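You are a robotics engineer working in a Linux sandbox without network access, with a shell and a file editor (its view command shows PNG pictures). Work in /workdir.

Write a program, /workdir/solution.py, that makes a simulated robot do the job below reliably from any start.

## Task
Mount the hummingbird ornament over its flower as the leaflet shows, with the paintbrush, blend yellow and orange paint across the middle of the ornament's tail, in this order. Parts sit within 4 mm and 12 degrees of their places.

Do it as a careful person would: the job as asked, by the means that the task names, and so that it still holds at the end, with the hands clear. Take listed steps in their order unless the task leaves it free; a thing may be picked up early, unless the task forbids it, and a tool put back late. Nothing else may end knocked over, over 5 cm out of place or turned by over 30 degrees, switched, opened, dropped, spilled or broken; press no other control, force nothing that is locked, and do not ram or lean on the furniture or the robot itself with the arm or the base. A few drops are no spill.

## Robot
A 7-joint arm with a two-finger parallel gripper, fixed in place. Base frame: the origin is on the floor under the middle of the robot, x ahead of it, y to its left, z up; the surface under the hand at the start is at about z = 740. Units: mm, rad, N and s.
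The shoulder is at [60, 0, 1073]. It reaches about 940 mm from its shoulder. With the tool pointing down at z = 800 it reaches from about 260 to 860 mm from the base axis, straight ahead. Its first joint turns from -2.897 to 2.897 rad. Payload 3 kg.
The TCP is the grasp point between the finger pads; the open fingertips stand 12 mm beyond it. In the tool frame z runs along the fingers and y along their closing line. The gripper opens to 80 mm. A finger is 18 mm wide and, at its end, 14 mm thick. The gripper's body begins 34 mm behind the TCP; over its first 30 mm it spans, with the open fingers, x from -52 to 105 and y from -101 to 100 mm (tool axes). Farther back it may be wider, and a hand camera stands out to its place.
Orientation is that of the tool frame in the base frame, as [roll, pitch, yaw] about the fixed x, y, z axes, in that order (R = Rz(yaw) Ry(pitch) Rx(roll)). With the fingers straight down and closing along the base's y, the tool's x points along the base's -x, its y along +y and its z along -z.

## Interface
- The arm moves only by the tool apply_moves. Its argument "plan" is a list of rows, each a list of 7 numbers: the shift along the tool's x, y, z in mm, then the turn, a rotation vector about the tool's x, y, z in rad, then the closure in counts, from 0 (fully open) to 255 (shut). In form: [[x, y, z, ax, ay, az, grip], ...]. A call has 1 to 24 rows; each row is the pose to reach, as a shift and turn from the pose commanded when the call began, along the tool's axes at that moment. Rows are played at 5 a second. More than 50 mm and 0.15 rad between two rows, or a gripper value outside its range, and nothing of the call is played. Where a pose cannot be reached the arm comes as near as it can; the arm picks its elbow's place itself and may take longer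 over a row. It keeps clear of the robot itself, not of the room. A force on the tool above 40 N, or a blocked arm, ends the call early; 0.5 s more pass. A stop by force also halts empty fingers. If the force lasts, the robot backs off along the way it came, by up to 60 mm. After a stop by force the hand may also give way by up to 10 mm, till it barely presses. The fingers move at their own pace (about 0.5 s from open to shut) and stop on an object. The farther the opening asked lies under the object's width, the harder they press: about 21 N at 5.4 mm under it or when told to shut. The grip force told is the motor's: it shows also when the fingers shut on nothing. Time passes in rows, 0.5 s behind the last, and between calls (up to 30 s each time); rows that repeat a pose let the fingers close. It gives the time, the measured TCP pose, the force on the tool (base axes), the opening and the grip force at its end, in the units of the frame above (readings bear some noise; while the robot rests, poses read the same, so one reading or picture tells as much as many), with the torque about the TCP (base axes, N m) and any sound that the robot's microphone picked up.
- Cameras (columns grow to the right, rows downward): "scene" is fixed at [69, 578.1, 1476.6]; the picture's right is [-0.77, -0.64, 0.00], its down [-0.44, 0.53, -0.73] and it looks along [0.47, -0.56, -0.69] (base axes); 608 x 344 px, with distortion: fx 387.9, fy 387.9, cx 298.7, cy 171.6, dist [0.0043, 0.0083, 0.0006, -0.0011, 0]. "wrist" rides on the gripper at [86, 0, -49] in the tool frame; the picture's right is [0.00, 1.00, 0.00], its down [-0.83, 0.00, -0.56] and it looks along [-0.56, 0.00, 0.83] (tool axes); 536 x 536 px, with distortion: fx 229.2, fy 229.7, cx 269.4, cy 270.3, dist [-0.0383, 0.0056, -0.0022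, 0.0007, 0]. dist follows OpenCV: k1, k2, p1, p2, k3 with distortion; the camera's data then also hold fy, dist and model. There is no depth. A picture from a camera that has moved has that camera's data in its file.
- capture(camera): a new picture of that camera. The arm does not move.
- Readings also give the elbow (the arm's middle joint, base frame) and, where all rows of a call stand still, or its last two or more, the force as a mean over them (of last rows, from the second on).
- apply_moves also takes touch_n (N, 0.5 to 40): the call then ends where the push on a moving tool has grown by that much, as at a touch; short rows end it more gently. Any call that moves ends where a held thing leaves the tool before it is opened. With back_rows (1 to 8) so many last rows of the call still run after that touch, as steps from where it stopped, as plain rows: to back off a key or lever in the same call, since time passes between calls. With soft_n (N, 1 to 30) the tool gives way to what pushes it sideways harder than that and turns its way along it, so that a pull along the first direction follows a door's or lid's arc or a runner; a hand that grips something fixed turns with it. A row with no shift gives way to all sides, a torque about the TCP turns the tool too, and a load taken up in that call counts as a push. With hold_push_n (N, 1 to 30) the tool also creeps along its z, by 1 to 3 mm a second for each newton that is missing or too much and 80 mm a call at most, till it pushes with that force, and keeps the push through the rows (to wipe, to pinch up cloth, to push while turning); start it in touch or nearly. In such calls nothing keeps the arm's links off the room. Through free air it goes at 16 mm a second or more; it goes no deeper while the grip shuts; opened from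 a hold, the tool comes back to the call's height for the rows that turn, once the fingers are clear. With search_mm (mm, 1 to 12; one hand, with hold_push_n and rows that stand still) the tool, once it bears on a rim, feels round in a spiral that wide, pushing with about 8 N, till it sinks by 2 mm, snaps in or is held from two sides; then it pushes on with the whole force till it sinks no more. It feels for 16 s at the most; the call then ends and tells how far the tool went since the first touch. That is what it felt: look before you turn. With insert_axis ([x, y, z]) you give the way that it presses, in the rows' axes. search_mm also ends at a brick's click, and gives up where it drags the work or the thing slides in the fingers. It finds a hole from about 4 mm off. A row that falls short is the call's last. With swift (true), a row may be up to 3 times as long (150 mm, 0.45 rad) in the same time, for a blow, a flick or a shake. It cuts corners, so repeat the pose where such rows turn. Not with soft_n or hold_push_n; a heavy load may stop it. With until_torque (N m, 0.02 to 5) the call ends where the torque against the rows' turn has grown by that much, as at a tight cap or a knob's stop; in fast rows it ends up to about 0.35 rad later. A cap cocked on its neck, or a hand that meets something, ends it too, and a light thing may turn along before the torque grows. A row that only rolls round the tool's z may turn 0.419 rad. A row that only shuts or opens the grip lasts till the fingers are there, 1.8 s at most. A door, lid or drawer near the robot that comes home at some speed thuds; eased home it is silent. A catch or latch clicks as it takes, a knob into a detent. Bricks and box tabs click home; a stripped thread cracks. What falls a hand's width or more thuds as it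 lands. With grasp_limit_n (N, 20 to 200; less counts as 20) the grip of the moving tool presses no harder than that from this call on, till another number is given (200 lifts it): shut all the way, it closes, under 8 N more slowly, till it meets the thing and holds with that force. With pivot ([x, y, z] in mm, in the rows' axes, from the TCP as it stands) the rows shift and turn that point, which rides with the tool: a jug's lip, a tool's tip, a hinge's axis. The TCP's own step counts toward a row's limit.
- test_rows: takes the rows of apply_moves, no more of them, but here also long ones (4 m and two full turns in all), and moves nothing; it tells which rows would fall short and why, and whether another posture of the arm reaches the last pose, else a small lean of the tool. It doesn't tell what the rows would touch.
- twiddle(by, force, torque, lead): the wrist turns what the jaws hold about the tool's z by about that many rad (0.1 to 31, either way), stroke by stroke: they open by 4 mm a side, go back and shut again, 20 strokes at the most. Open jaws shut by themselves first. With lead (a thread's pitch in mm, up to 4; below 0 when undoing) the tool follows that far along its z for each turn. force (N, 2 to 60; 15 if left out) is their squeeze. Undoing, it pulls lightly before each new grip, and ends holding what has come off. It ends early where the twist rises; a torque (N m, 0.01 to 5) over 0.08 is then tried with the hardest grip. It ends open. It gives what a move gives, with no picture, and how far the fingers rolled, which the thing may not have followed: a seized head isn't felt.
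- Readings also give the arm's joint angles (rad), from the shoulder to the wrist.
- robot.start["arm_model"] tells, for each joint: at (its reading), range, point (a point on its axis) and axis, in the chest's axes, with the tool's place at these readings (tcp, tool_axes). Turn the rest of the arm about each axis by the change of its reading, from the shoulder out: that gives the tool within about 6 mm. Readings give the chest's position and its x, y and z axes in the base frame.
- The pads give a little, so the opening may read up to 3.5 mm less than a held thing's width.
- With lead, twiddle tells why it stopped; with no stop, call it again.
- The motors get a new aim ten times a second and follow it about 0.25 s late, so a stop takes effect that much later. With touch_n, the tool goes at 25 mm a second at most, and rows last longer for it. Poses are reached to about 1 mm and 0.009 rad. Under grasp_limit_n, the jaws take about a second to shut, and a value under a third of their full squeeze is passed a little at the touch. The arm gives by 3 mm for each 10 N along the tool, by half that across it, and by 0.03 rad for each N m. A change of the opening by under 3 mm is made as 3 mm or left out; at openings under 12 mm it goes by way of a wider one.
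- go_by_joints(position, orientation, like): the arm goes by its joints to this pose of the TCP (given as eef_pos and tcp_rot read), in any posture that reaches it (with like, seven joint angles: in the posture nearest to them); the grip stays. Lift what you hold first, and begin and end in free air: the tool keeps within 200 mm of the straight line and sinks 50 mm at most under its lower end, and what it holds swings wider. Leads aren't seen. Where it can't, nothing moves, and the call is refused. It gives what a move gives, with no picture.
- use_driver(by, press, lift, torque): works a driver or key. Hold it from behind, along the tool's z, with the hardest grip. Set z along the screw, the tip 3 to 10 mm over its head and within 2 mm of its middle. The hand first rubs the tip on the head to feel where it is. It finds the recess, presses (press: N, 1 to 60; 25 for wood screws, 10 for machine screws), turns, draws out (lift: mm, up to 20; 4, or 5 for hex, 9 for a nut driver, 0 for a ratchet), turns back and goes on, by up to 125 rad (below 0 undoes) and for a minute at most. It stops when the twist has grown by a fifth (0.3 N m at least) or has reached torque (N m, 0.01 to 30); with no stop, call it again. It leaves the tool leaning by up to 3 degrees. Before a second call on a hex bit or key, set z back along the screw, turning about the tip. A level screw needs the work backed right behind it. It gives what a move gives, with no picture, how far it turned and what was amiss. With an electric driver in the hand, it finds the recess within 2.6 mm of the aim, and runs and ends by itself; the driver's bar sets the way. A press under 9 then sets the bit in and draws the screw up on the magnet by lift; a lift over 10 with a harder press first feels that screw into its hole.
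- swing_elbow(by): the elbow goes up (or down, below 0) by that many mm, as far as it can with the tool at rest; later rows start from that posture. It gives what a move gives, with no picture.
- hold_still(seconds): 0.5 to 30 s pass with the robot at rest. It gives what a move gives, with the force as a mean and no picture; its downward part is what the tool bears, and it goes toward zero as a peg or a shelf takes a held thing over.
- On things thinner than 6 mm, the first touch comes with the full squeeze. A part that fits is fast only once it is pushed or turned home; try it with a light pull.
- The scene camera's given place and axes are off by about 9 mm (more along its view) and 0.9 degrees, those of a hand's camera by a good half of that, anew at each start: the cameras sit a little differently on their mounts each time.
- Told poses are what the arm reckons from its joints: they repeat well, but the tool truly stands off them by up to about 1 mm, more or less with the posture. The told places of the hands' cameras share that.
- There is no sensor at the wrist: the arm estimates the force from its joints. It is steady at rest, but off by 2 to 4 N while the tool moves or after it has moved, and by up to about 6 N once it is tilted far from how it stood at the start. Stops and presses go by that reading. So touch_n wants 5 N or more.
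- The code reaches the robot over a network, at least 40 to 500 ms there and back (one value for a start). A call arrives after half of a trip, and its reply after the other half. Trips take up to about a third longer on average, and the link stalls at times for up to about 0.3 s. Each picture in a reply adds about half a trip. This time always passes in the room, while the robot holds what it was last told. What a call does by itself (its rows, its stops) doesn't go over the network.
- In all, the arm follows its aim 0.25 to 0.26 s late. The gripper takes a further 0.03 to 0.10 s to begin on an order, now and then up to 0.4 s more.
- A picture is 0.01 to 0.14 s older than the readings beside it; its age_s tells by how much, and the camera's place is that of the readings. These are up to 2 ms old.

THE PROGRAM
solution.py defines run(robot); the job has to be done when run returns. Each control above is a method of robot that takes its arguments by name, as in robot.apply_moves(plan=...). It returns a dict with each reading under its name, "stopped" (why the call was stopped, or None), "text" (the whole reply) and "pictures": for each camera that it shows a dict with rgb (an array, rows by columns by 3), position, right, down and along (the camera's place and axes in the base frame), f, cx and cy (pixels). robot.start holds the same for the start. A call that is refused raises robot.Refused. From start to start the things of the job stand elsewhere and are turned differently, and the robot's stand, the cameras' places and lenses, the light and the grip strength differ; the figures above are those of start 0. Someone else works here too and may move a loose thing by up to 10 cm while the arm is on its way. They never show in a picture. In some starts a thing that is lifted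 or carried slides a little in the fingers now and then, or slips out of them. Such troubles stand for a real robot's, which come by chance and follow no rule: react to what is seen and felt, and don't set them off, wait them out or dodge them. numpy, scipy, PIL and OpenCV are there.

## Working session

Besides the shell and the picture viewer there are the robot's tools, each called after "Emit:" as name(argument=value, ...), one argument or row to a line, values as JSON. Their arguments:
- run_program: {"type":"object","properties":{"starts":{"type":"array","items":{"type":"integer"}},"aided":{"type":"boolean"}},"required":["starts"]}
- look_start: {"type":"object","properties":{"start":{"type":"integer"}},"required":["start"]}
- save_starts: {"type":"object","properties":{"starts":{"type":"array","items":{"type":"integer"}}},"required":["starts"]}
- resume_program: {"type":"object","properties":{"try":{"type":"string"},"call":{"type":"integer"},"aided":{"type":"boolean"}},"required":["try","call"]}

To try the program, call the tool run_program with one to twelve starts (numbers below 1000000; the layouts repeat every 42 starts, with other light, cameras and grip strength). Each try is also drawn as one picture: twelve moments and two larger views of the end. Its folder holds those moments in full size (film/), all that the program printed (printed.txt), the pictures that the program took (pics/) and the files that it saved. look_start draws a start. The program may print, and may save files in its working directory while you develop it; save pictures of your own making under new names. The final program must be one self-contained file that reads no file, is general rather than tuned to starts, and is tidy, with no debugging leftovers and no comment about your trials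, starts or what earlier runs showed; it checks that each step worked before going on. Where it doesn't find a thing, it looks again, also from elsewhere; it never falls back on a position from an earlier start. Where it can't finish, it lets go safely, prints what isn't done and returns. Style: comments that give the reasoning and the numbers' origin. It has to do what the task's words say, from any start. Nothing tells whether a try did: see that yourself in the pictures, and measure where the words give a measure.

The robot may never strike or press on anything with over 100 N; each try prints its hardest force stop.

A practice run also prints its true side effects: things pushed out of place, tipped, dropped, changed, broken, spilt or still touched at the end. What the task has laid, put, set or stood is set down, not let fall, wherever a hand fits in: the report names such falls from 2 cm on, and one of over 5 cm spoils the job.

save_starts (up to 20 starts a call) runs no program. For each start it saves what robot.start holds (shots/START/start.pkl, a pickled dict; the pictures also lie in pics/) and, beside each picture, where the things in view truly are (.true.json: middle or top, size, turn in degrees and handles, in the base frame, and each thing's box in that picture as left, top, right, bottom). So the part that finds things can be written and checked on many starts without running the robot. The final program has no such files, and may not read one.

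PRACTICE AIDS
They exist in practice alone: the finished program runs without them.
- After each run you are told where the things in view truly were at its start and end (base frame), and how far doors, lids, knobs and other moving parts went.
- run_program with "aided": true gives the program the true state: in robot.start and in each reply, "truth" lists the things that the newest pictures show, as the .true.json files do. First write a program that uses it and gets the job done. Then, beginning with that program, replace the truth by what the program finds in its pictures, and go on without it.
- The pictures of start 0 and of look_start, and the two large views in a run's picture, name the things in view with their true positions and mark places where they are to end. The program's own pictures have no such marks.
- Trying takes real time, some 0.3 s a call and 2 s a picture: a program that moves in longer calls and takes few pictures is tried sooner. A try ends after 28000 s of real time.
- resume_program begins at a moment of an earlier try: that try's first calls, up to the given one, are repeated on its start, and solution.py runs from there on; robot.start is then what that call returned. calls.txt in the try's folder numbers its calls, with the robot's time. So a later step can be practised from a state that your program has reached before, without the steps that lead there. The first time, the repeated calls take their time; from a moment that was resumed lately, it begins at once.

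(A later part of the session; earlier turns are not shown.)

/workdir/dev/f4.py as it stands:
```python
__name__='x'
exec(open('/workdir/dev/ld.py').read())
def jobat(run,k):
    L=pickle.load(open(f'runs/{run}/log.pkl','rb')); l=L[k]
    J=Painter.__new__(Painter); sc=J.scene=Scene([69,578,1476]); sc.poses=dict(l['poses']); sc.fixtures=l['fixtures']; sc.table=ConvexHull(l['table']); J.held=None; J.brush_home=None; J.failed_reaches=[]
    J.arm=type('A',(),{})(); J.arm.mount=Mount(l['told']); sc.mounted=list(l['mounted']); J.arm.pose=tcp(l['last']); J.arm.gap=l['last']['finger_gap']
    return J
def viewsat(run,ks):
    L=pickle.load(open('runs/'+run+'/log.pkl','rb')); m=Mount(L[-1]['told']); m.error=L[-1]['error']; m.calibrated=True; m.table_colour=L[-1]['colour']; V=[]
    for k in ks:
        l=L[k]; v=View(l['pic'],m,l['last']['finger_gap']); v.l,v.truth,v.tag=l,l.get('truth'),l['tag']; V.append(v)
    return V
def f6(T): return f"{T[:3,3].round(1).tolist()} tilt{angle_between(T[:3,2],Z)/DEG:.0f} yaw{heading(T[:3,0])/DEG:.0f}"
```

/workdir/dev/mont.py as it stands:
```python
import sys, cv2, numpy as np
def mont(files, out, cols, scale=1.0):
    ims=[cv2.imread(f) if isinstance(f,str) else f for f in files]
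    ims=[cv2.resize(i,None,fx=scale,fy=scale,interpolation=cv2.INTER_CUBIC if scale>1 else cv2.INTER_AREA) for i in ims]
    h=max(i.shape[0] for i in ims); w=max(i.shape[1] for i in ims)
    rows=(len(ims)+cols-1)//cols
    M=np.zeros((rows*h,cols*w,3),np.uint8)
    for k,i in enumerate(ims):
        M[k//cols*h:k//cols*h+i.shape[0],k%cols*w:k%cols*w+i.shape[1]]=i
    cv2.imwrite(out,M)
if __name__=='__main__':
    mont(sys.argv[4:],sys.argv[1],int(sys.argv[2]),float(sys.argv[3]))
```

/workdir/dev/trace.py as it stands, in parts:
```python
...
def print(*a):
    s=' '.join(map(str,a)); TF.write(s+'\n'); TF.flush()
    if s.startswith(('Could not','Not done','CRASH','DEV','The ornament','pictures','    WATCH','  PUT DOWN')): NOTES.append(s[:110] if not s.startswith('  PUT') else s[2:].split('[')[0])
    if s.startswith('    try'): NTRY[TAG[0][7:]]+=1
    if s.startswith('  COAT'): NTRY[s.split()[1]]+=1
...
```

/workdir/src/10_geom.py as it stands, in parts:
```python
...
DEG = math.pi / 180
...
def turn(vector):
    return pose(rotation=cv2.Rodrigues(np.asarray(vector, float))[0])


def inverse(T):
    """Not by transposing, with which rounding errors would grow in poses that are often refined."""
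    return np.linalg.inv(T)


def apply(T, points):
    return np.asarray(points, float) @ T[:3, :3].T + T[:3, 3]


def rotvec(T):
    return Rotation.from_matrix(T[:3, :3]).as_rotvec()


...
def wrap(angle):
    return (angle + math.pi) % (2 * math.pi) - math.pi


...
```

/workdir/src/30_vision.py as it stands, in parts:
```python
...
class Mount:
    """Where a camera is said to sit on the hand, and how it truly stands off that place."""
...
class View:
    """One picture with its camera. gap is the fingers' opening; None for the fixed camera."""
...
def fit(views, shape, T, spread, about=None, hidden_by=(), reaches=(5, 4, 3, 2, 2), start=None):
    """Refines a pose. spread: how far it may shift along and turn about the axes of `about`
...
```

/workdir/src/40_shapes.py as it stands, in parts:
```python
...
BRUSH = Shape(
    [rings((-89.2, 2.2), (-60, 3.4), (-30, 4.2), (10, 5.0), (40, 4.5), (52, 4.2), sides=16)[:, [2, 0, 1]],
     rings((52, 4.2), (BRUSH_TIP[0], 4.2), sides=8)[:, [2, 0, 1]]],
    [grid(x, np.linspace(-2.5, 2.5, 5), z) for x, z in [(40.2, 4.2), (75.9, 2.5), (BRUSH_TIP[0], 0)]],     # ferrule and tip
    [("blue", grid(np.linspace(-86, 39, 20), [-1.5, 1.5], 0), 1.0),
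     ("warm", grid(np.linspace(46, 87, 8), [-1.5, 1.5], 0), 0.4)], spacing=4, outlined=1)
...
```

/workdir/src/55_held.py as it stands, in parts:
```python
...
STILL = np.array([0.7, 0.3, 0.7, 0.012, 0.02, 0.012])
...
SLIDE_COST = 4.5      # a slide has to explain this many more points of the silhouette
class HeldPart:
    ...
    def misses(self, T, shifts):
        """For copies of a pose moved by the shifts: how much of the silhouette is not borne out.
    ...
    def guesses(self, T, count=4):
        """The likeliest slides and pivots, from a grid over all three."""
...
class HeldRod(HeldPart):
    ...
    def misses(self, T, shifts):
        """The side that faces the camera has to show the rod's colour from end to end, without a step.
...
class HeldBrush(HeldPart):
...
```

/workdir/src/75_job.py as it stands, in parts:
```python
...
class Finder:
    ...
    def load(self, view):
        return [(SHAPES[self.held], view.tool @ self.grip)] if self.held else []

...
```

View /workdir/dev/b.png

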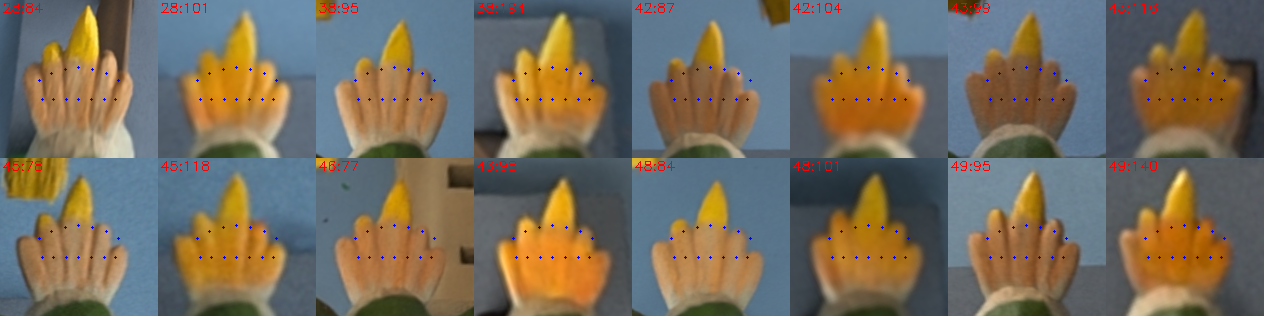

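```bash
cd /workdir && cat > dev/x3.py <<'E'
exec(open('/workdir/dev/ld.py').read())
for run in sys.argv[1].split(','):
    L=pickle.load(open('runs/'+run+'/log.pkl','rb')); t={}; last=None; out=[]
    for k,l in enumerate(L):
        t.update({x['name']:x for x in l['truth'] or []})
        if 'bird' not in l['mounted'] or not any(x['name']=='hummingbird ornament' for x in l['truth'] or []): continue
        P=t['slate plinth']; R=turn(-P['yaw']*DEG*Z); b=t['hummingbird ornament']
        d=apply(R,np.array(b['centre'])-P['centre'])+(0,0,10)-(-27,7,109)
        p=apply(R,np.array(t['oak post']['centre'])-P['centre'])-(-35,5,39)
        cur=(d.round(1).tolist(),b['tilt'],round(wrap((b['yaw']-P['yaw'])*DEG)/DEG),p[:2].round(1).tolist())
        if cur!=last: out.append(f"p{k} {l['tag'][:9]} {cur}")
        last=cur
    print(run,' | '.join(out))
E
python3 dev/x3.py 033_start433,034_start438,034_start445,034_start449,034_start446,034_start428; for r in 033_start433 034_start438 034_start445; do grep -E "hover|tints|COAT" runs/$r/trace.txt | cut -c1-150; echo; done
```

```text
033_start433 p74 confirm b ([0.1, -0.1, -0.0], 0, -1, [0.7, -0.1]) | p88 paint yel ([0.1, -0.1, -0.0], 0, 0, [0.7, -0.1]) | p96 paint ora ([-3.5, -0.4, 1.0], 2, 0, [-0.7, 0.1]) | p114 confirm b ([0.1, -0.1, -0.0], 0, 0, [0.1, 0.7])
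034_start438 p82 confirm b ([1.1, 0.3, 0.0], 0, -1, [-0.2, 0.5]) | p96 paint yel ([0.4, 1.0, 0.0], 0, 0, [1.2, 0.4]) | p104 paint ora ([-3.2, 0.4, 0.0], 2, 0, [-0.9, -0.2]) | p190 confirm b ([1.1, 0.3, 0.0], 0, -2, [0.5, -0.3])
034_start445 p65 confirm b ([1.2, -0.7, 0.0], 0, -1, [0.2, 0.4]) | p79 paint yel ([0.1, 0.2, 0.0], 0, 0, [0.2, 0.4]) | p83 paint ora ([-3.9, -0.2, 1.0], 3, 0, [-0.7, 0.3]) | p87 paint ora ([-5.0, 0.7, 1.0], 3, 0, [-1.7, 0.2]) | p114 confirm b ([1.1, 0.3, 0.0], 0, 2, [0.2, 0.4])
034_start449 p81 confirm b ([-0.1, -0.5, 0.0], 0, 0, [-0.1, -0.6]) | p96 paint yel ([-2.1, -0.5, 0.0], 1, 1, [-1.1, -0.6]) | p104 paint ora ([-0.1, -0.5, 0.0], 0, 1, [-0.1, -0.6]) | p108 paint ora ([-0.1, 0.5, 0.0], 0, 2, [-0.1, -0.6])
034_start446 p64 confirm b ([2.5, 0.2, 0.0], 2, 0, [1.3, -0.0]) | p78 paint yel ([0.5, 0.3, 0.0], 0, 1, [0.3, 0.0]) | p86 paint ora ([0.5, 0.3, 0.0], 0, 0, [0.3, 0.0])
034_start428 p71 confirm b ([0.3, -0.8, 0.0], 0, 0, [0.1, 0.4]) | p85 paint yel ([-0.1, 0.2, 0.0], 0, 0, [0.4, -0.6]) | p89 paint ora ([-0.1, 0.2, 0.0], 0, 1, [0.4, -0.6]) | p93 paint ora ([-0.1, 0.2, 0.0], 0, 0, [0.4, -0.6])
  hover #225 dipp 0.1 brush dir in face [0.6, -0.54, -0.59] side -0.4 strain 0.0 aside [-13.0, -8.0, 26.0]
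  hover #232 stro 0.8 brush dir in face [0.81, -0.24, -0.53] side -0.07 strain 0.0 aside [9.0, -12.0, 20.0]
    tints p87  [0.0, 0.0, 0.0, 0.0, 0.0, 0.0, 0.0] nan 3
    tints p88  [1.3, 1.4, 1.4, 1.2, 1.3, 0.9, 1.2] nan 3
  COAT yellow 0 thin 0
  hover #249 dipp 0.1 brush dir in face [0.77, 0.25, -0.59] side 0.18 strain 0.0 aside [-0.0, -15.0, 26.0]
  hover #255 stro 0.6 brush dir in face [0.77, -0.11, -0.63] side 0.04 strain 0.2 aside [11.0, -10.0, 20.0]
    tints p91  [0.0, 0.0, 0.0, 0.0, 0.0, 0.0, 0.0] nan 2
    tints p92  [0.9, 1.0, 1.2, 0.7, 1.1, 0.4, 0.7] nan 2
  COAT orange 0 thin 1
  hover #272 dipp 0.1 brush dir in face [0.77, 0.25, -0.59] side 0.18 strain 0.0 aside [-0.0, -15.0, 18.0]
  hover #278 stro 0.6 brush dir in face [0.77, -0.11, -0.63] side 0.04 strain 0.2 aside [11.0, -10.0, 20.0]
    tints p95  [1.0, 1.1, 1.2, 0.6, 1.1, 0.4, 0.9] nan 2
    tints p96 MOVED [1.1, 1.3, 1.0, 1.1, 1.0, 0.6, 0.9] nan 3
  COAT orange 1 thin 1

  hover #243 dipp 0.1 brush dir in face [0.11, -0.8, -0.59] side -0.58 strain 0.0 aside [14.0, 5.0, 18.0]
  hover #249 stro 0.4 brush dir in face [0.85, 0.05, -0.52] side 0.05 strain 0.0 aside [-10.0, -12.0, 18.0]
    tints p95  [0.0, 0.0, 0.0, 0.0, 0.0, 0.0, -9.0] nan 5
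    tints p96  [1.1, 1.4, 1.4, 1.3, 1.1, 1.4, -9.0] nan 5
  COAT yellow 0 thin 0
  hover #266 dipp 0.1 brush dir in face [0.79, -0.17, -0.59] side -0.12 strain 0.0 aside [-0.0, -15.0, 18.0]
  hover #272 stro 0.4 brush dir in face [0.85, 0.05, -0.52] side 0.05 strain 0.0 aside [-10.0, -11.0, 18.0]
    tints p99  [0.0, 0.0, 0.0, 0.0, 0.0, 0.0, 0.0] nan 3
    tints p100  [0.9, 0.8, 1.0, 0.7, 0.7, 0.6, 0.4] nan 3
  COAT orange 0 thin 1
  hover #289 dipp 0.1 brush dir in face [0.25, -0.77, -0.59] side -0.56 strain 0.0 aside [-13.0, -7.0, 26.0]
  hover #295 stro 0.4 brush dir in face [0.85, 0.05, -0.52] side 0.05 strain 0.0 aside [-10.0, -11.0, 18.0]
    tints p103  [0.9, 0.9, 0.9, 0.7, 0.8, 0.6, 0.4] nan 3
    tints p104  [1.0, 0.9, 1.1, 0.8, 1.1, 1.2, 1.1] nan 3
  COAT orange 1 thin 0

  hover #202 dipp 0.1 brush dir in face [0.34, -0.73, -0.59] side -0.53 strain 0.0 aside [-13.0, -8.0, 26.0]
  hover #209 stro 1.4 brush dir in face [0.92, -0.04, -0.39] side -0.23 strain 0.1 aside [4.0, 14.0, 16.0]
    tints p78  [0.0, 0.0, 0.0, 0.0, 0.0, 0.0, 0.0] nan 3
    tints p79  [1.1, 1.2, 1.2, 1.1, 1.2, 1.3, 1.0] nan 3
  COAT yellow 0 thin 0
  hover #225 dipp 0.1 brush dir in face [0.34, -0.73, -0.59] side -0.53 strain 0.0 aside [-13.0, -8.0, 18.0]
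  hover #232 stro 1.6 brush dir in face [0.84, -0.15, -0.51] side -0.36 strain 0.1 aside [-7.0, -13.0, 20.0]
    tints p82  [0.0, 0.0, 0.0, 0.0, 0.0, 0.0, 0.0] nan 1
    tints p83 MOVED [0.7, 0.9, 0.5, 1.0, 0.4, 1.0, 0.5] nan 2
  COAT orange 0 thin 3
  hover #248 dipp 0.1 brush dir in face [0.21, -0.78, -0.59] side -0.57 strain 0.0 aside [-14.0, -5.0, 26.0]
  hover #255 stro 1.5 brush dir in face [0.81, -0.16, -0.56] side -0.37 strain 0.1 aside [-7.0, -13.0, 20.0]
    tints p86  [0.8, 0.9, 0.5, 1.0, 0.4, 1.0, 0.4] nan 2
    tints p87  [1.0, 1.0, 1.1, 1.1, 1.0, 1.0, 1.0] nan 1
  COAT orange 1 thin 0
```

```bash
cd /workdir && grep -B8 -A3 "the hardest\|force" runs/034_start445/trace.txt | cut -c1-170 | head -30; echo ---448; grep -B8 -A2 "Could not" runs/034_start448/trace.txt | cut -c1-170; echo ---449; grep -A60 "^PAINT orange" runs/034_start449/trace.txt | cut -c1-150 | head -64
```

```text
    grip p26 q0.99 [-0.1, 0.0] -0.1 truth d[-0.8, 0.5, 0.8] yaw-96.0 tilt1 z[777.0, 845.0]
    grip p27 q1.00 [0.0, -0.0] 0.0 truth d[-1.1, 0.4, 0.7] yaw-96.0 tilt0 z[771.0, 839.0]
    try #67 [0.0, 0.0, 0.0] IN
    home at -0.1 F2.9
    sight stem p28 1.02 [-0.11, -0.54, -0.5] [0.1, 1.3, -0.4] truth d[-2.4, 1.1, -0.4] yaw-96.0 tilt0 z[744.0, 812.0]
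      off 1.0 1.3
found lower leaf p30 [420.0, 215.0, 746.0] tilt 0 truth d[0.0, 0.9, 0.5] yaw-141.0 tilt0 z[740.0, 753.0]
  take lower leaf #76 at [0.0, -5.5, 18.5] z [0.0, 0.5, -0.87] y [1.0, 0.0, 0.0]
    #80 13 {'touch_n': 8} -> z759.3 gap28.1 F[0.2, 1.8, -0.8] stopped in row 13: the force on the tool passed its limit at 40 N (the
    #82 1 {'grasp_limit_n': 25.0} -> z759.3 gap15.6 F[0.1, 2.0, -0.9] 
  insert lower leaf #83 [(0.3, 3)]
    grip p33 q0.92 [0.0, -0.1] -0.4 truth d[-0.6, 0.3, -0.2] yaw174.0 tilt0 z[857.0, 870.0]
--
    sight bird p86 0.58 [-3.22, 0.17, -0.74] [0.1, -3.7, -0.3] 
    tints p86  [0.8, 0.9, 0.5, 1.0, 0.4, 1.0, 0.4] nan 2
    grip p87 q0.92 [-0.6, -0.0] 3.6 truth d[-1.5, 1.1, -0.1] yaw159.0 tilt46 z[871.0, 1005.0]
    sight bird p87 0.41 [-3.44, 0.33, -0.27] [0.1, -3.7, -0.6] 
    tints p87  [1.0, 1.0, 1.1, 1.1, 1.0, 1.0, 1.0] nan 1
  COAT orange 1 thin 0
  PUT DOWN brush #263 [408.4, -191.21, 744.87] [2.0, -1.1, 121.6]
    grip p88 q0.94 [-0.0, 0.1] -0.1 truth d[-1.0, 0.5, 0.5] yaw122.0 tilt2 z[768.0, 782.0]
    #266 17 {'touch_n': 5.5} -> z755.2 gap8.6 F[-1.0, 1.4, 0.3] stopped in row 17: the force on the tool changed by as much as was ask
found brush p90 [410.0, -190.0, 744.0] tilt 3 truth d[-0.3, 1.6, -0.6] yaw121.0 tilt2 z[737.0, 752.0]
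    sight bird p91 0.48 [0.23, -0.18, -0.86] [2.9, -2.0, -1.2] truth d[-6.5, 4.7, -0.6] yaw174.0 tilt3 z[814.0, 886.0]
      off 2.9 3.8
---448
    home at -0.2 F1.4
    sight post p21 0.89 [0.2, -0.51, -0.37] [-1.2, -0.4, -0.8] truth d[-0.4, 0.5, -0.3] yaw-89.0 tilt0 z[744.0, 834.0]
      off 0.6 1.5
found stem p23 [628.0, 160.0, 778.0] tilt 0 truth d[-0.6, 1.5, 0.0] yaw-92.0 tilt0 z[744.0, 812.0]
  take stem #54 at [0.0, 0.0, 46.0] z [0.5, 0.0, -0.87] y [0.0, -1.0, 0.0]
    #60 1 {'grasp_limit_n': 25.0} -> z789.9 gap8.1 F[-0.2, -1.3, 1.8] 
  insert stem #61 [(0.4, 0)]
    #62 24 {} -> z828.0 gap0.0 F[-0.8, -1.7, 1.6] stopped in row 4: the held thing left the tool; the commanded pose is 
Could not mount the stem: the arm was stopped on its way.
found stem p27 [634.0, 117.0, 755.0] tilt 70 truth d[-0.7, 1.1, 0.1] yaw-92.0 tilt110 z[740.0, 771.0]
  take stem #67 at [-10.9, 0.0, 69.0] z [0.64, 0.0, -0.77] y [0.0, 1.0, 0.0]
---449
PAINT orange # 267
  hover #268 dipp 0.1 brush dir in face [0.76, -0.27, -0.59] side -0.2 strain 0.0 aside [8.0, -26.0, 18.0]
    grip p97 q0.77 [0.0, -0.1] 0.1 truth d[5.5, -1.4, 4.6] yaw-19.0 tilt61 z[739.0, 879.0]
found dish p100 [539.0, 3.0, 744.0] tilt 0 truth d[1.1, 2.1, -0.5] yaw14.0 tilt0 z[740.0, 749.0]
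Could not paint the tail orange: the orange paint was not where it had been.
PAINT orange # 278
  hover #279 dipp 0.1 brush dir in face [0.09, -0.8, -0.59] side -0.58 strain 0.0 aside [-9.0, -20.0, 18.0]
    grip p101 q0.78 [0.2, -0.5] -0.5 truth d[2.6, -4.4, 5.5] yaw-69.0 tilt61 z[738.0, 878.0]
    grip p102 q0.91 [-3.2, 5.3] 4.7 truth d[0.2, 0.9, 0.7] yaw-70.0 tilt51 z[757.0, 863.0]
  hover #285 stro 0.3 brush dir in face [0.86, 0.02, -0.52] side 0.01 strain 0.0 aside [8.0, -22.0, 18.0]
    grip p103 q0.87 [-0.1, 0.0] -0.2 truth d[-0.3, 0.6, 0.9] yaw0.0 tilt60 z[866.0, 1008.0]
    sight bird p103 0.61 [-1.31, -1.29, 0.05] [-0.4, -2.6, 1.0] 
    tints p103 MOVED [0.0, 0.0, 0.0, 0.0, 0.0, 0.0, 0.0] nan 3
    grip p104 q0.75 [-1.4, 0.9] 2.3 truth d[-1.5, 1.2, 1.0] yaw1.0 tilt58 z[870.0, 1004.0]
    sight bird p104 0.66 [0.04, -0.79, 0.04] [-0.7, -1.5, 1.5] 
    tints p104 MOVED [0.9, 0.7, 0.7, 0.3, 0.7, 0.2, -9.0] nan 15
  COAT orange 0 thin 2
  hover #302 dipp 0.1 brush dir in face [0.79, -0.19, -0.59] side -0.14 strain 0.0 aside [16.0, 22.0, 18.0]
    grip p105 q0.67 [0.0, 0.1] 0.2 truth d[-1.2, 1.3, 0.6] yaw1.0 tilt52 z[757.0, 869.0]
    grip p106 q0.69 [-0.3, 0.6] 0.9 truth d[-1.1, 1.2, 0.3] yaw0.0 tilt52 z[758.0, 868.0]
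  hover #308 stro 0.2 brush dir in face [0.85, -0.0, -0.52] side -0.02 strain 0.0 aside [8.0, 22.0, 18.0]
    grip p107 q0.79 [0.5, -1.3] -0.5 truth d[0.2, 0.9, 1.3] yaw0.0 tilt60 z[866.0, 1006.0]
    sight bird p107 0.04 [0.04, -0.79, 0.04] [-0.7, -1.5, 1.5] 
    tints p107  [0.7, 0.8, -4.3, -4.3, -4.2, -9.0, -9.0] nan 31
    grip p108 q0.72 [-1.9, 2.3] 1.5 truth d[-2.8, 1.1, 0.9] yaw0.0 tilt57 z[870.0, 1002.0]
    sight bird p108 0.04 [0.04, -0.79, 0.04] [-0.7, -1.5, 1.5] 
    sight bird p109 0.90 [-0.11, -0.17, -0.22] [0.5, -0.7, 1.4] truth d[0.5, -0.0, 0.7] yaw1.0 tilt0 z[816.0, 883.0]
      off 1.2 1.6
    sight flower p110 0.92 [0.39, 0.29, 0.08] [1.1, 0.0, -0.2] truth d[0.1, 0.8, 0.4] yaw-91.0 tilt0 z[800.0, 830.0]
      off 0.1 1.1
    sight upper leaf p111 0.90 [-0.37, -0.34, -2.42] [-0.2, 0.2, -0.8] truth d[-0.0, 3.3, -1.0] yaw-91.0 tilt5 z[770.0, 787.0]
      off 2.5 0.9
    sight lower leaf p112 1.00 [-1.02, 0.1, -0.78] [-0.9, 0.4, 3.2] truth d[-1.5, 3.5, -0.5] yaw-1.0 tilt0 z[760.0, 773.0]
      off 1.9 3.4
    sight bird p114 0.83 [-0.17, -0.57, 0.13] [-0.0, 0.0, 1.0] truth d[0.7, 0.4, 0.9] yaw1.0 tilt0 z[816.0, 883.0]
Could not paint the tail orange: the bird was not where it had been.
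PAINT orange # 336
  hover #337 dipp 0.1 brush dir in face [0.23, -0.78, -0.59] side -0.56 strain 0.0 aside [27.0, -3.0, 18.0]
    grip p115 q0.74 [-0.1, 0.5] 0.4 truth d[-1.2, 4.5, 0.4] yaw-60.0 tilt52 z[760.0, 867.0]
    grip p116 q0.78 [-0.1, 0.6] 0.5 truth d[-1.8, 3.8, -0.3] yaw-60.0 tilt53 z[759.0, 868.0]
  hover #343 stro 0.2 brush dir in face [0.79, -0.0, -0.62] side -0.01 strain 0.0 aside [8.0, 22.0, 18.0]
    grip p117 q0.75 [-0.1, -0.0] 0.6 truth d[-3.6, 1.2, 0.6] yaw0.0 tilt65 z[868.0, 1021.0]
    sight bird p117 0.04 [-0.17, -0.57, 0.13] [-0.0, 0.0, 1.0] 
    sight bird p118 0.81 [-0.46, 0.12, -0.77] [-1.0, -0.5, 1.4] truth d[0.3, 0.7, 0.1] yaw1.0 tilt0 z[816.0, 883.0]
      off 2.0 1.8
    sight flower p119 0.97 [0.26, 0.54, 0.52] [-0.1, 0.4, -0.2] truth d[-0.0, 0.6, 0.9] yaw-91.0 tilt0 z[800.0, 830.0]
      off 0.5 0.5
    sight upper leaf p120 0.96 [-1.0, 0.34, -1.57] [-0.4, 0.3, -1.5] truth d[0.2, 2.7, -0.2] yaw-91.0 tilt5 z[770.0, 787.0]
      off 1.7 1.6
    sight lower leaf p121 0.95 [-0.3, 0.14, -0.59] [-0.1, 0.2, 1.6] truth d[-0.7, 1.2, -0.2] yaw-1.0 tilt0 z[760.0, 773.0]
      off 1.0 1.6
    sight bird p123 0.88 [-0.3, -0.29, 0.35] [-0.5, -0.2, 2.1] truth d[0.6, -0.2, 1.2] yaw1.0 tilt0 z[816.0, 883.0]
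Could not paint the tail orange: the bird was not where it had been.
PAINT orange # 355
  hover #356 dipp 0.1 brush dir in face [0.23, -0.78, -0.59] side -0.56 strain 0.0 aside [27.0, -3.0, 18.0]
    grip p124 q0.82 [-0.2, 0.8] -0.0 truth d[-1.7, 4.7, -0.5] yaw-61.0 tilt54 z[758.0, 869.0]
    grip p125 q0.83 [-0.1, 0.5] 0.4 truth d[-1.8, 4.4, -1.1] yaw-60.0 tilt53 z[759.0, 870.0]
  hover #362 stro 0.2 brush dir in face [0.79, -0.0, -0.62] side -0.02 strain 0.0 aside [16.0, 22.0, 18.0]
    grip p126 q0.78 [-0.1, 0.2] 0.0 truth d[-5.2, 1.0, 1.0] yaw0.0 tilt65 z[868.0, 1021.0]
    sight bird p126 0.04 [-0.3, -0.29, 0.35] [-0.5, -0.2, 2.1] 
    tints p126  [1.5, 1.6, 1.2, 1.1, 1.1, 0.6, 1.4] nan 3
    grip p127 q0.78 [0.2, -0.4] 0.3 truth d[-4.3, 1.3, 0.3] yaw-1.0 tilt65 z[868.0, 1021.0]
    sight bird p127 0.04 [-0.3, -0.29, 0.35] [-0.5, -0.2, 2.1] 
    tints p127  [1.4, 1.3, 1.3, 0.9, 1.1, 0.6, -3.8] nan 10
```

```bash
cd /workdir && grep -n "take brush" -A22 runs/034_start449/trace.txt | head -26 | cut -c1-150; python3 dev/v3.py 034_start449 93,95,96,97,101,103,107,117 268 0.9 4
```

```text
133:  take brush #235 at [-17.5, -1.3, 5.9] z [0.5, 0.18, -0.85] y [0.0, -0.98, -0.21]
134-    #242 1 {'grasp_limit_n': 25.0} -> z761.9 gap8.2 F[-2.3, 1.1, 1.7] 
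135-  hover #244 dipp 0.1 brush dir in face [-0.14, 0.8, -0.59] side 0.6 strain 0.0 aside [-15.0, -1.0, 21.0]
136-    grip p93 q0.89 [-1.0, -0.4] 0.6 truth d[0.5, 0.6, 1.7] yaw99.0 tilt49 z[756.0, 873.0]
137-    grip p94 q0.86 [-0.7, 0.6] 2.8 truth d[0.1, 1.1, 1.2] yaw100.0 tilt46 z[760.0, 869.0]
138-  hover #251 stro 0.3 brush dir in face [0.86, 0.02, -0.52] side 0.01 strain 0.0 aside [8.0, 22.0, 18.0]
139-    grip p95 q0.91 [-0.1, 0.5] 0.4 truth d[-0.5, 0.5, 1.3] yaw0.0 tilt62 z[865.0, 1007.0]
140-    sight bird p95 0.75 [0.22, -1.12, 0.02] [-0.5, -1.3, -0.9] 
141-    tints p95  [0.0, 0.0, 0.0, 0.0, 0.0, 0.0, 0.0] nan 2
142-    grip p96 q0.78 [0.3, -2.6] 13.5 truth d[5.5, 0.6, 5.6] yaw0.0 tilt60 z[868.0, 1005.0]
143-    sight bird p96 0.51 [0.01, -0.97, -0.05] [-0.7, -1.4, -3.2] 
144-    tints p96  [1.2, 1.3, 1.3, 1.2, 1.2, 1.1, 1.2] nan 2
145-  COAT yellow 0 thin 0
146-PAINT orange # 267
147-  hover #268 dipp 0.1 brush dir in face [0.76, -0.27, -0.59] side -0.2 strain 0.0 aside [8.0, -26.0, 18.0]
148-    grip p97 q0.77 [0.0, -0.1] 0.1 truth d[5.5, -1.4, 4.6] yaw-19.0 tilt61 z[739.0, 879.0]
149-found dish p100 [539.0, 3.0, 744.0] tilt 0 truth d[1.1, 2.1, -0.5] yaw14.0 tilt0 z[740.0, 749.0]
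150-Could not paint the tail orange: the orange paint was not where it had been.
151-PAINT orange # 278
152-  hover #279 dipp 0.1 brush dir in face [0.09, -0.8, -0.59] side -0.58 strain 0.0 aside [-9.0, -20.0, 18.0]
153-    grip p101 q0.78 [0.2, -0.5] -0.5 truth d[2.6, -4.4, 5.5] yaw-69.0 tilt61 z[738.0, 878.0]
154-    grip p102 q0.91 [-3.2, 5.3] 4.7 truth d[0.2, 0.9, 0.7] yaw-70.0 tilt51 z[757.0, 863.0]
155-  hover #285 stro 0.3 brush dir in face [0.86, 0.02, -0.52] side 0.01 strain 0.0 aside [8.0, -22.0, 18.0]
--
215:  take brush #381 at [10.0, 0.0, 10.0] z [0.0, 0.0, -1.0] y [0.0, -1.0, 0.0]
216-    #389 1 {'grasp_limit_n': 25.0} -> z756.1 gap8.6 F[0.2, 0.1, -0.6] 
```

View /workdir/dev/a.png

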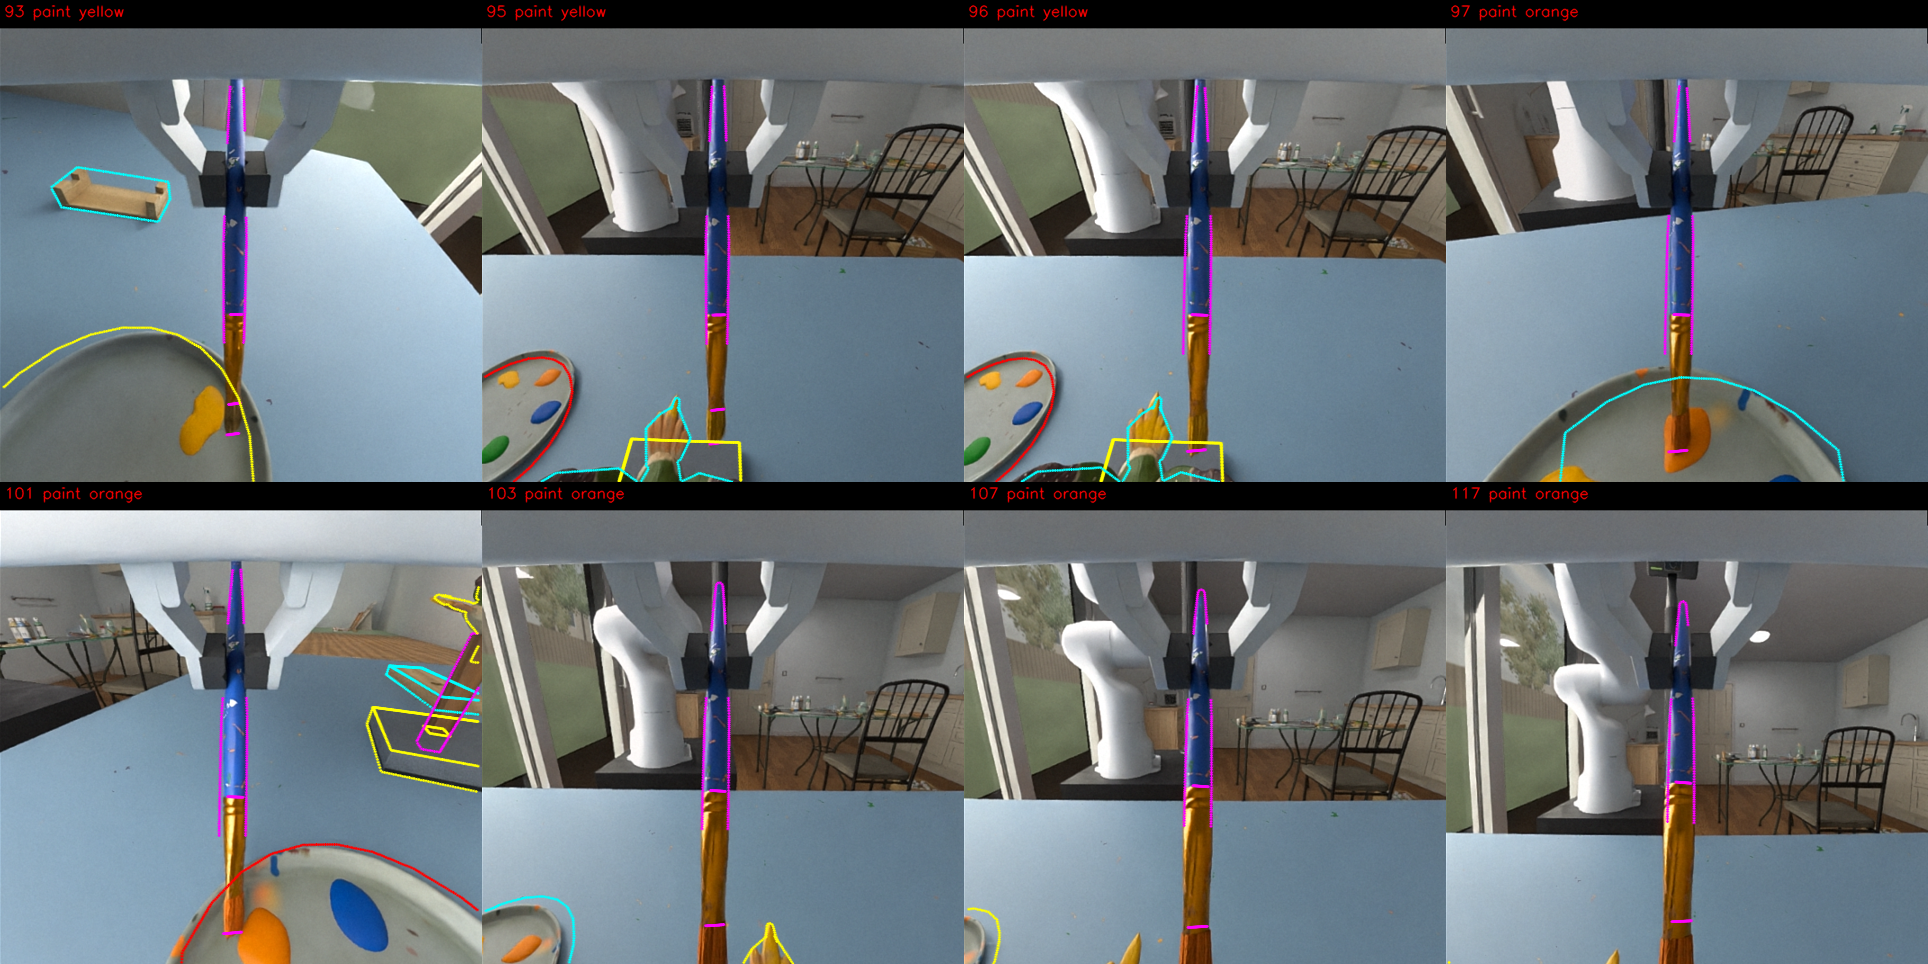

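```bash
cd /workdir && cat > dev/x4.py <<'E'
exec(open('/workdir/dev/f4.py').read())
# all options of the brush fit for every logged picture, with their truth error
out=[]
for run in sys.argv[2:]:
    run=run.split('/')[-1]
    try: L=pickle.load(open(f'runs/{run}/log.pkl','rb'))
    except Exception: continue
    m=Mount(L[-1]['told']); m.error=L[-1]['error']; m.calibrated=True; m.table_colour=L[-1]['colour']
    ks=[int(x) for x in re.findall(r'grip p(\d+)',open(f'runs/{run}/trace.txt').read())]
    for k in ks:
        l=L[k]
        if l['held']!='brush': continue
        t=[t for t in l['truth'] or [] if t['name']=='paintbrush']
        if not t: continue
        out.append((run,k,l['pic'],l['last']['finger_gap'],l['grip'],t[0],m.told,m.error,m.table_colour))
    del L
pickle.dump(out,open(sys.argv[1],'wb')); print(len(out))
E
python3 dev/x4.py dev/brushes.pkl runs/03[1-4]_* && cat > dev/x5.py <<'E'
exec(open('/workdir/dev/f4.py').read())
res=[]
for run,k,pic,gap,grip,t,told,error,col in pickle.load(open('dev/brushes.pkl','rb')):
    m=Mount(told); m.error=error; m.calibrated=True; m.table_colour=col; view=View(pic,m,gap)
    s=HeldBrush(view,BRUSH,grip,[]); T=s.before; opts=[]
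    for start in [None,np.zeros(6)]+s.guesses(T):
        spread=STILL if start is None else s.slid
        found,support=fit([view],BRUSH,T,spread,s.pads,(),(4,3,2,2),start)
        change=inverse(s.pads)@found@inverse(T)@s.pads
        odd=np.sum((np.r_[change[:3,3],rotvec(change)]/spread)**2)+(0 if start is None else SLIDE_COST)
        ext=(t['foot_top_z'][1]-t['foot_top_z'][0]); z=apply(found,BRUSH.corners)[:,2]
        opts.append((s.misses(found,(0,0,0))[0],odd,support,np.linalg.norm(found[:3,3]-t['centre']),z.min()-t['foot_top_z'][0],rotvec(change)[1]/DEG))
    res.append((run,k,np.array(opts)))
pickle.dump(res,open('dev/brushres.pkl','wb'))
for w in (0,10,20,30,50):
    e=np.array([o[np.argmin(o[:,0]+o[:,1]-w*o[:,2])] for _,_,o in res])
    print(w,'centre',np.percentile(e[:,3],[50,90,97,100]).round(1),'tip z',np.percentile(e[:,4],[0,3,10,50,90,97,100]).round(1))
for r,k,o in res:
    b=o[np.argmin(o[:,0]+o[:,1])]
    if b[3]>4 and r[-3:]!='449' or (r[-3:]=='449' and k==96): print(r,k); print(o.round(2))
E
time python3 dev/x5.py
```

```text
382
0 centre [1.4 2.5 3.5 7.8] tip z [-1.6 -0.1  0.3  1.5  2.8  4.4 19.9]
10 centre [1.4 2.5 3.4 7.5] tip z [-1.6 -0.2  0.3  1.5  2.8  4.1 19.3]
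20 centre [1.4 2.5 3.4 7.5] tip z [-1.6 -0.2  0.3  1.5  2.8  4.1 19.3]
30 centre [1.4 2.5 3.3 7.5] tip z [-1.6 -0.2  0.3  1.5  2.8  4.1 19.3]
50 centre [1.4 2.5 3.3 5.8] tip z [-1.5 -0.2  0.3  1.6  2.8  4.1  8.5]
034_start449 96
[[-15.94   0.19   0.78   1.72   0.88   0.3 ]
 [-16.45   4.9    0.78   1.18   0.72   0.97]
 [-26.12   4.92   0.87   1.61   4.09   3.51]
 [-31.46   9.37   0.68   8.71  19.74  12.76]
 [-26.17   4.9    0.87   1.6    3.97   3.42]
 [-30.64   8.43   0.64   7.8   19.91  13.5 ]]
real	1m11.296s
user	1m11.250s
sys	0m0.204s
```

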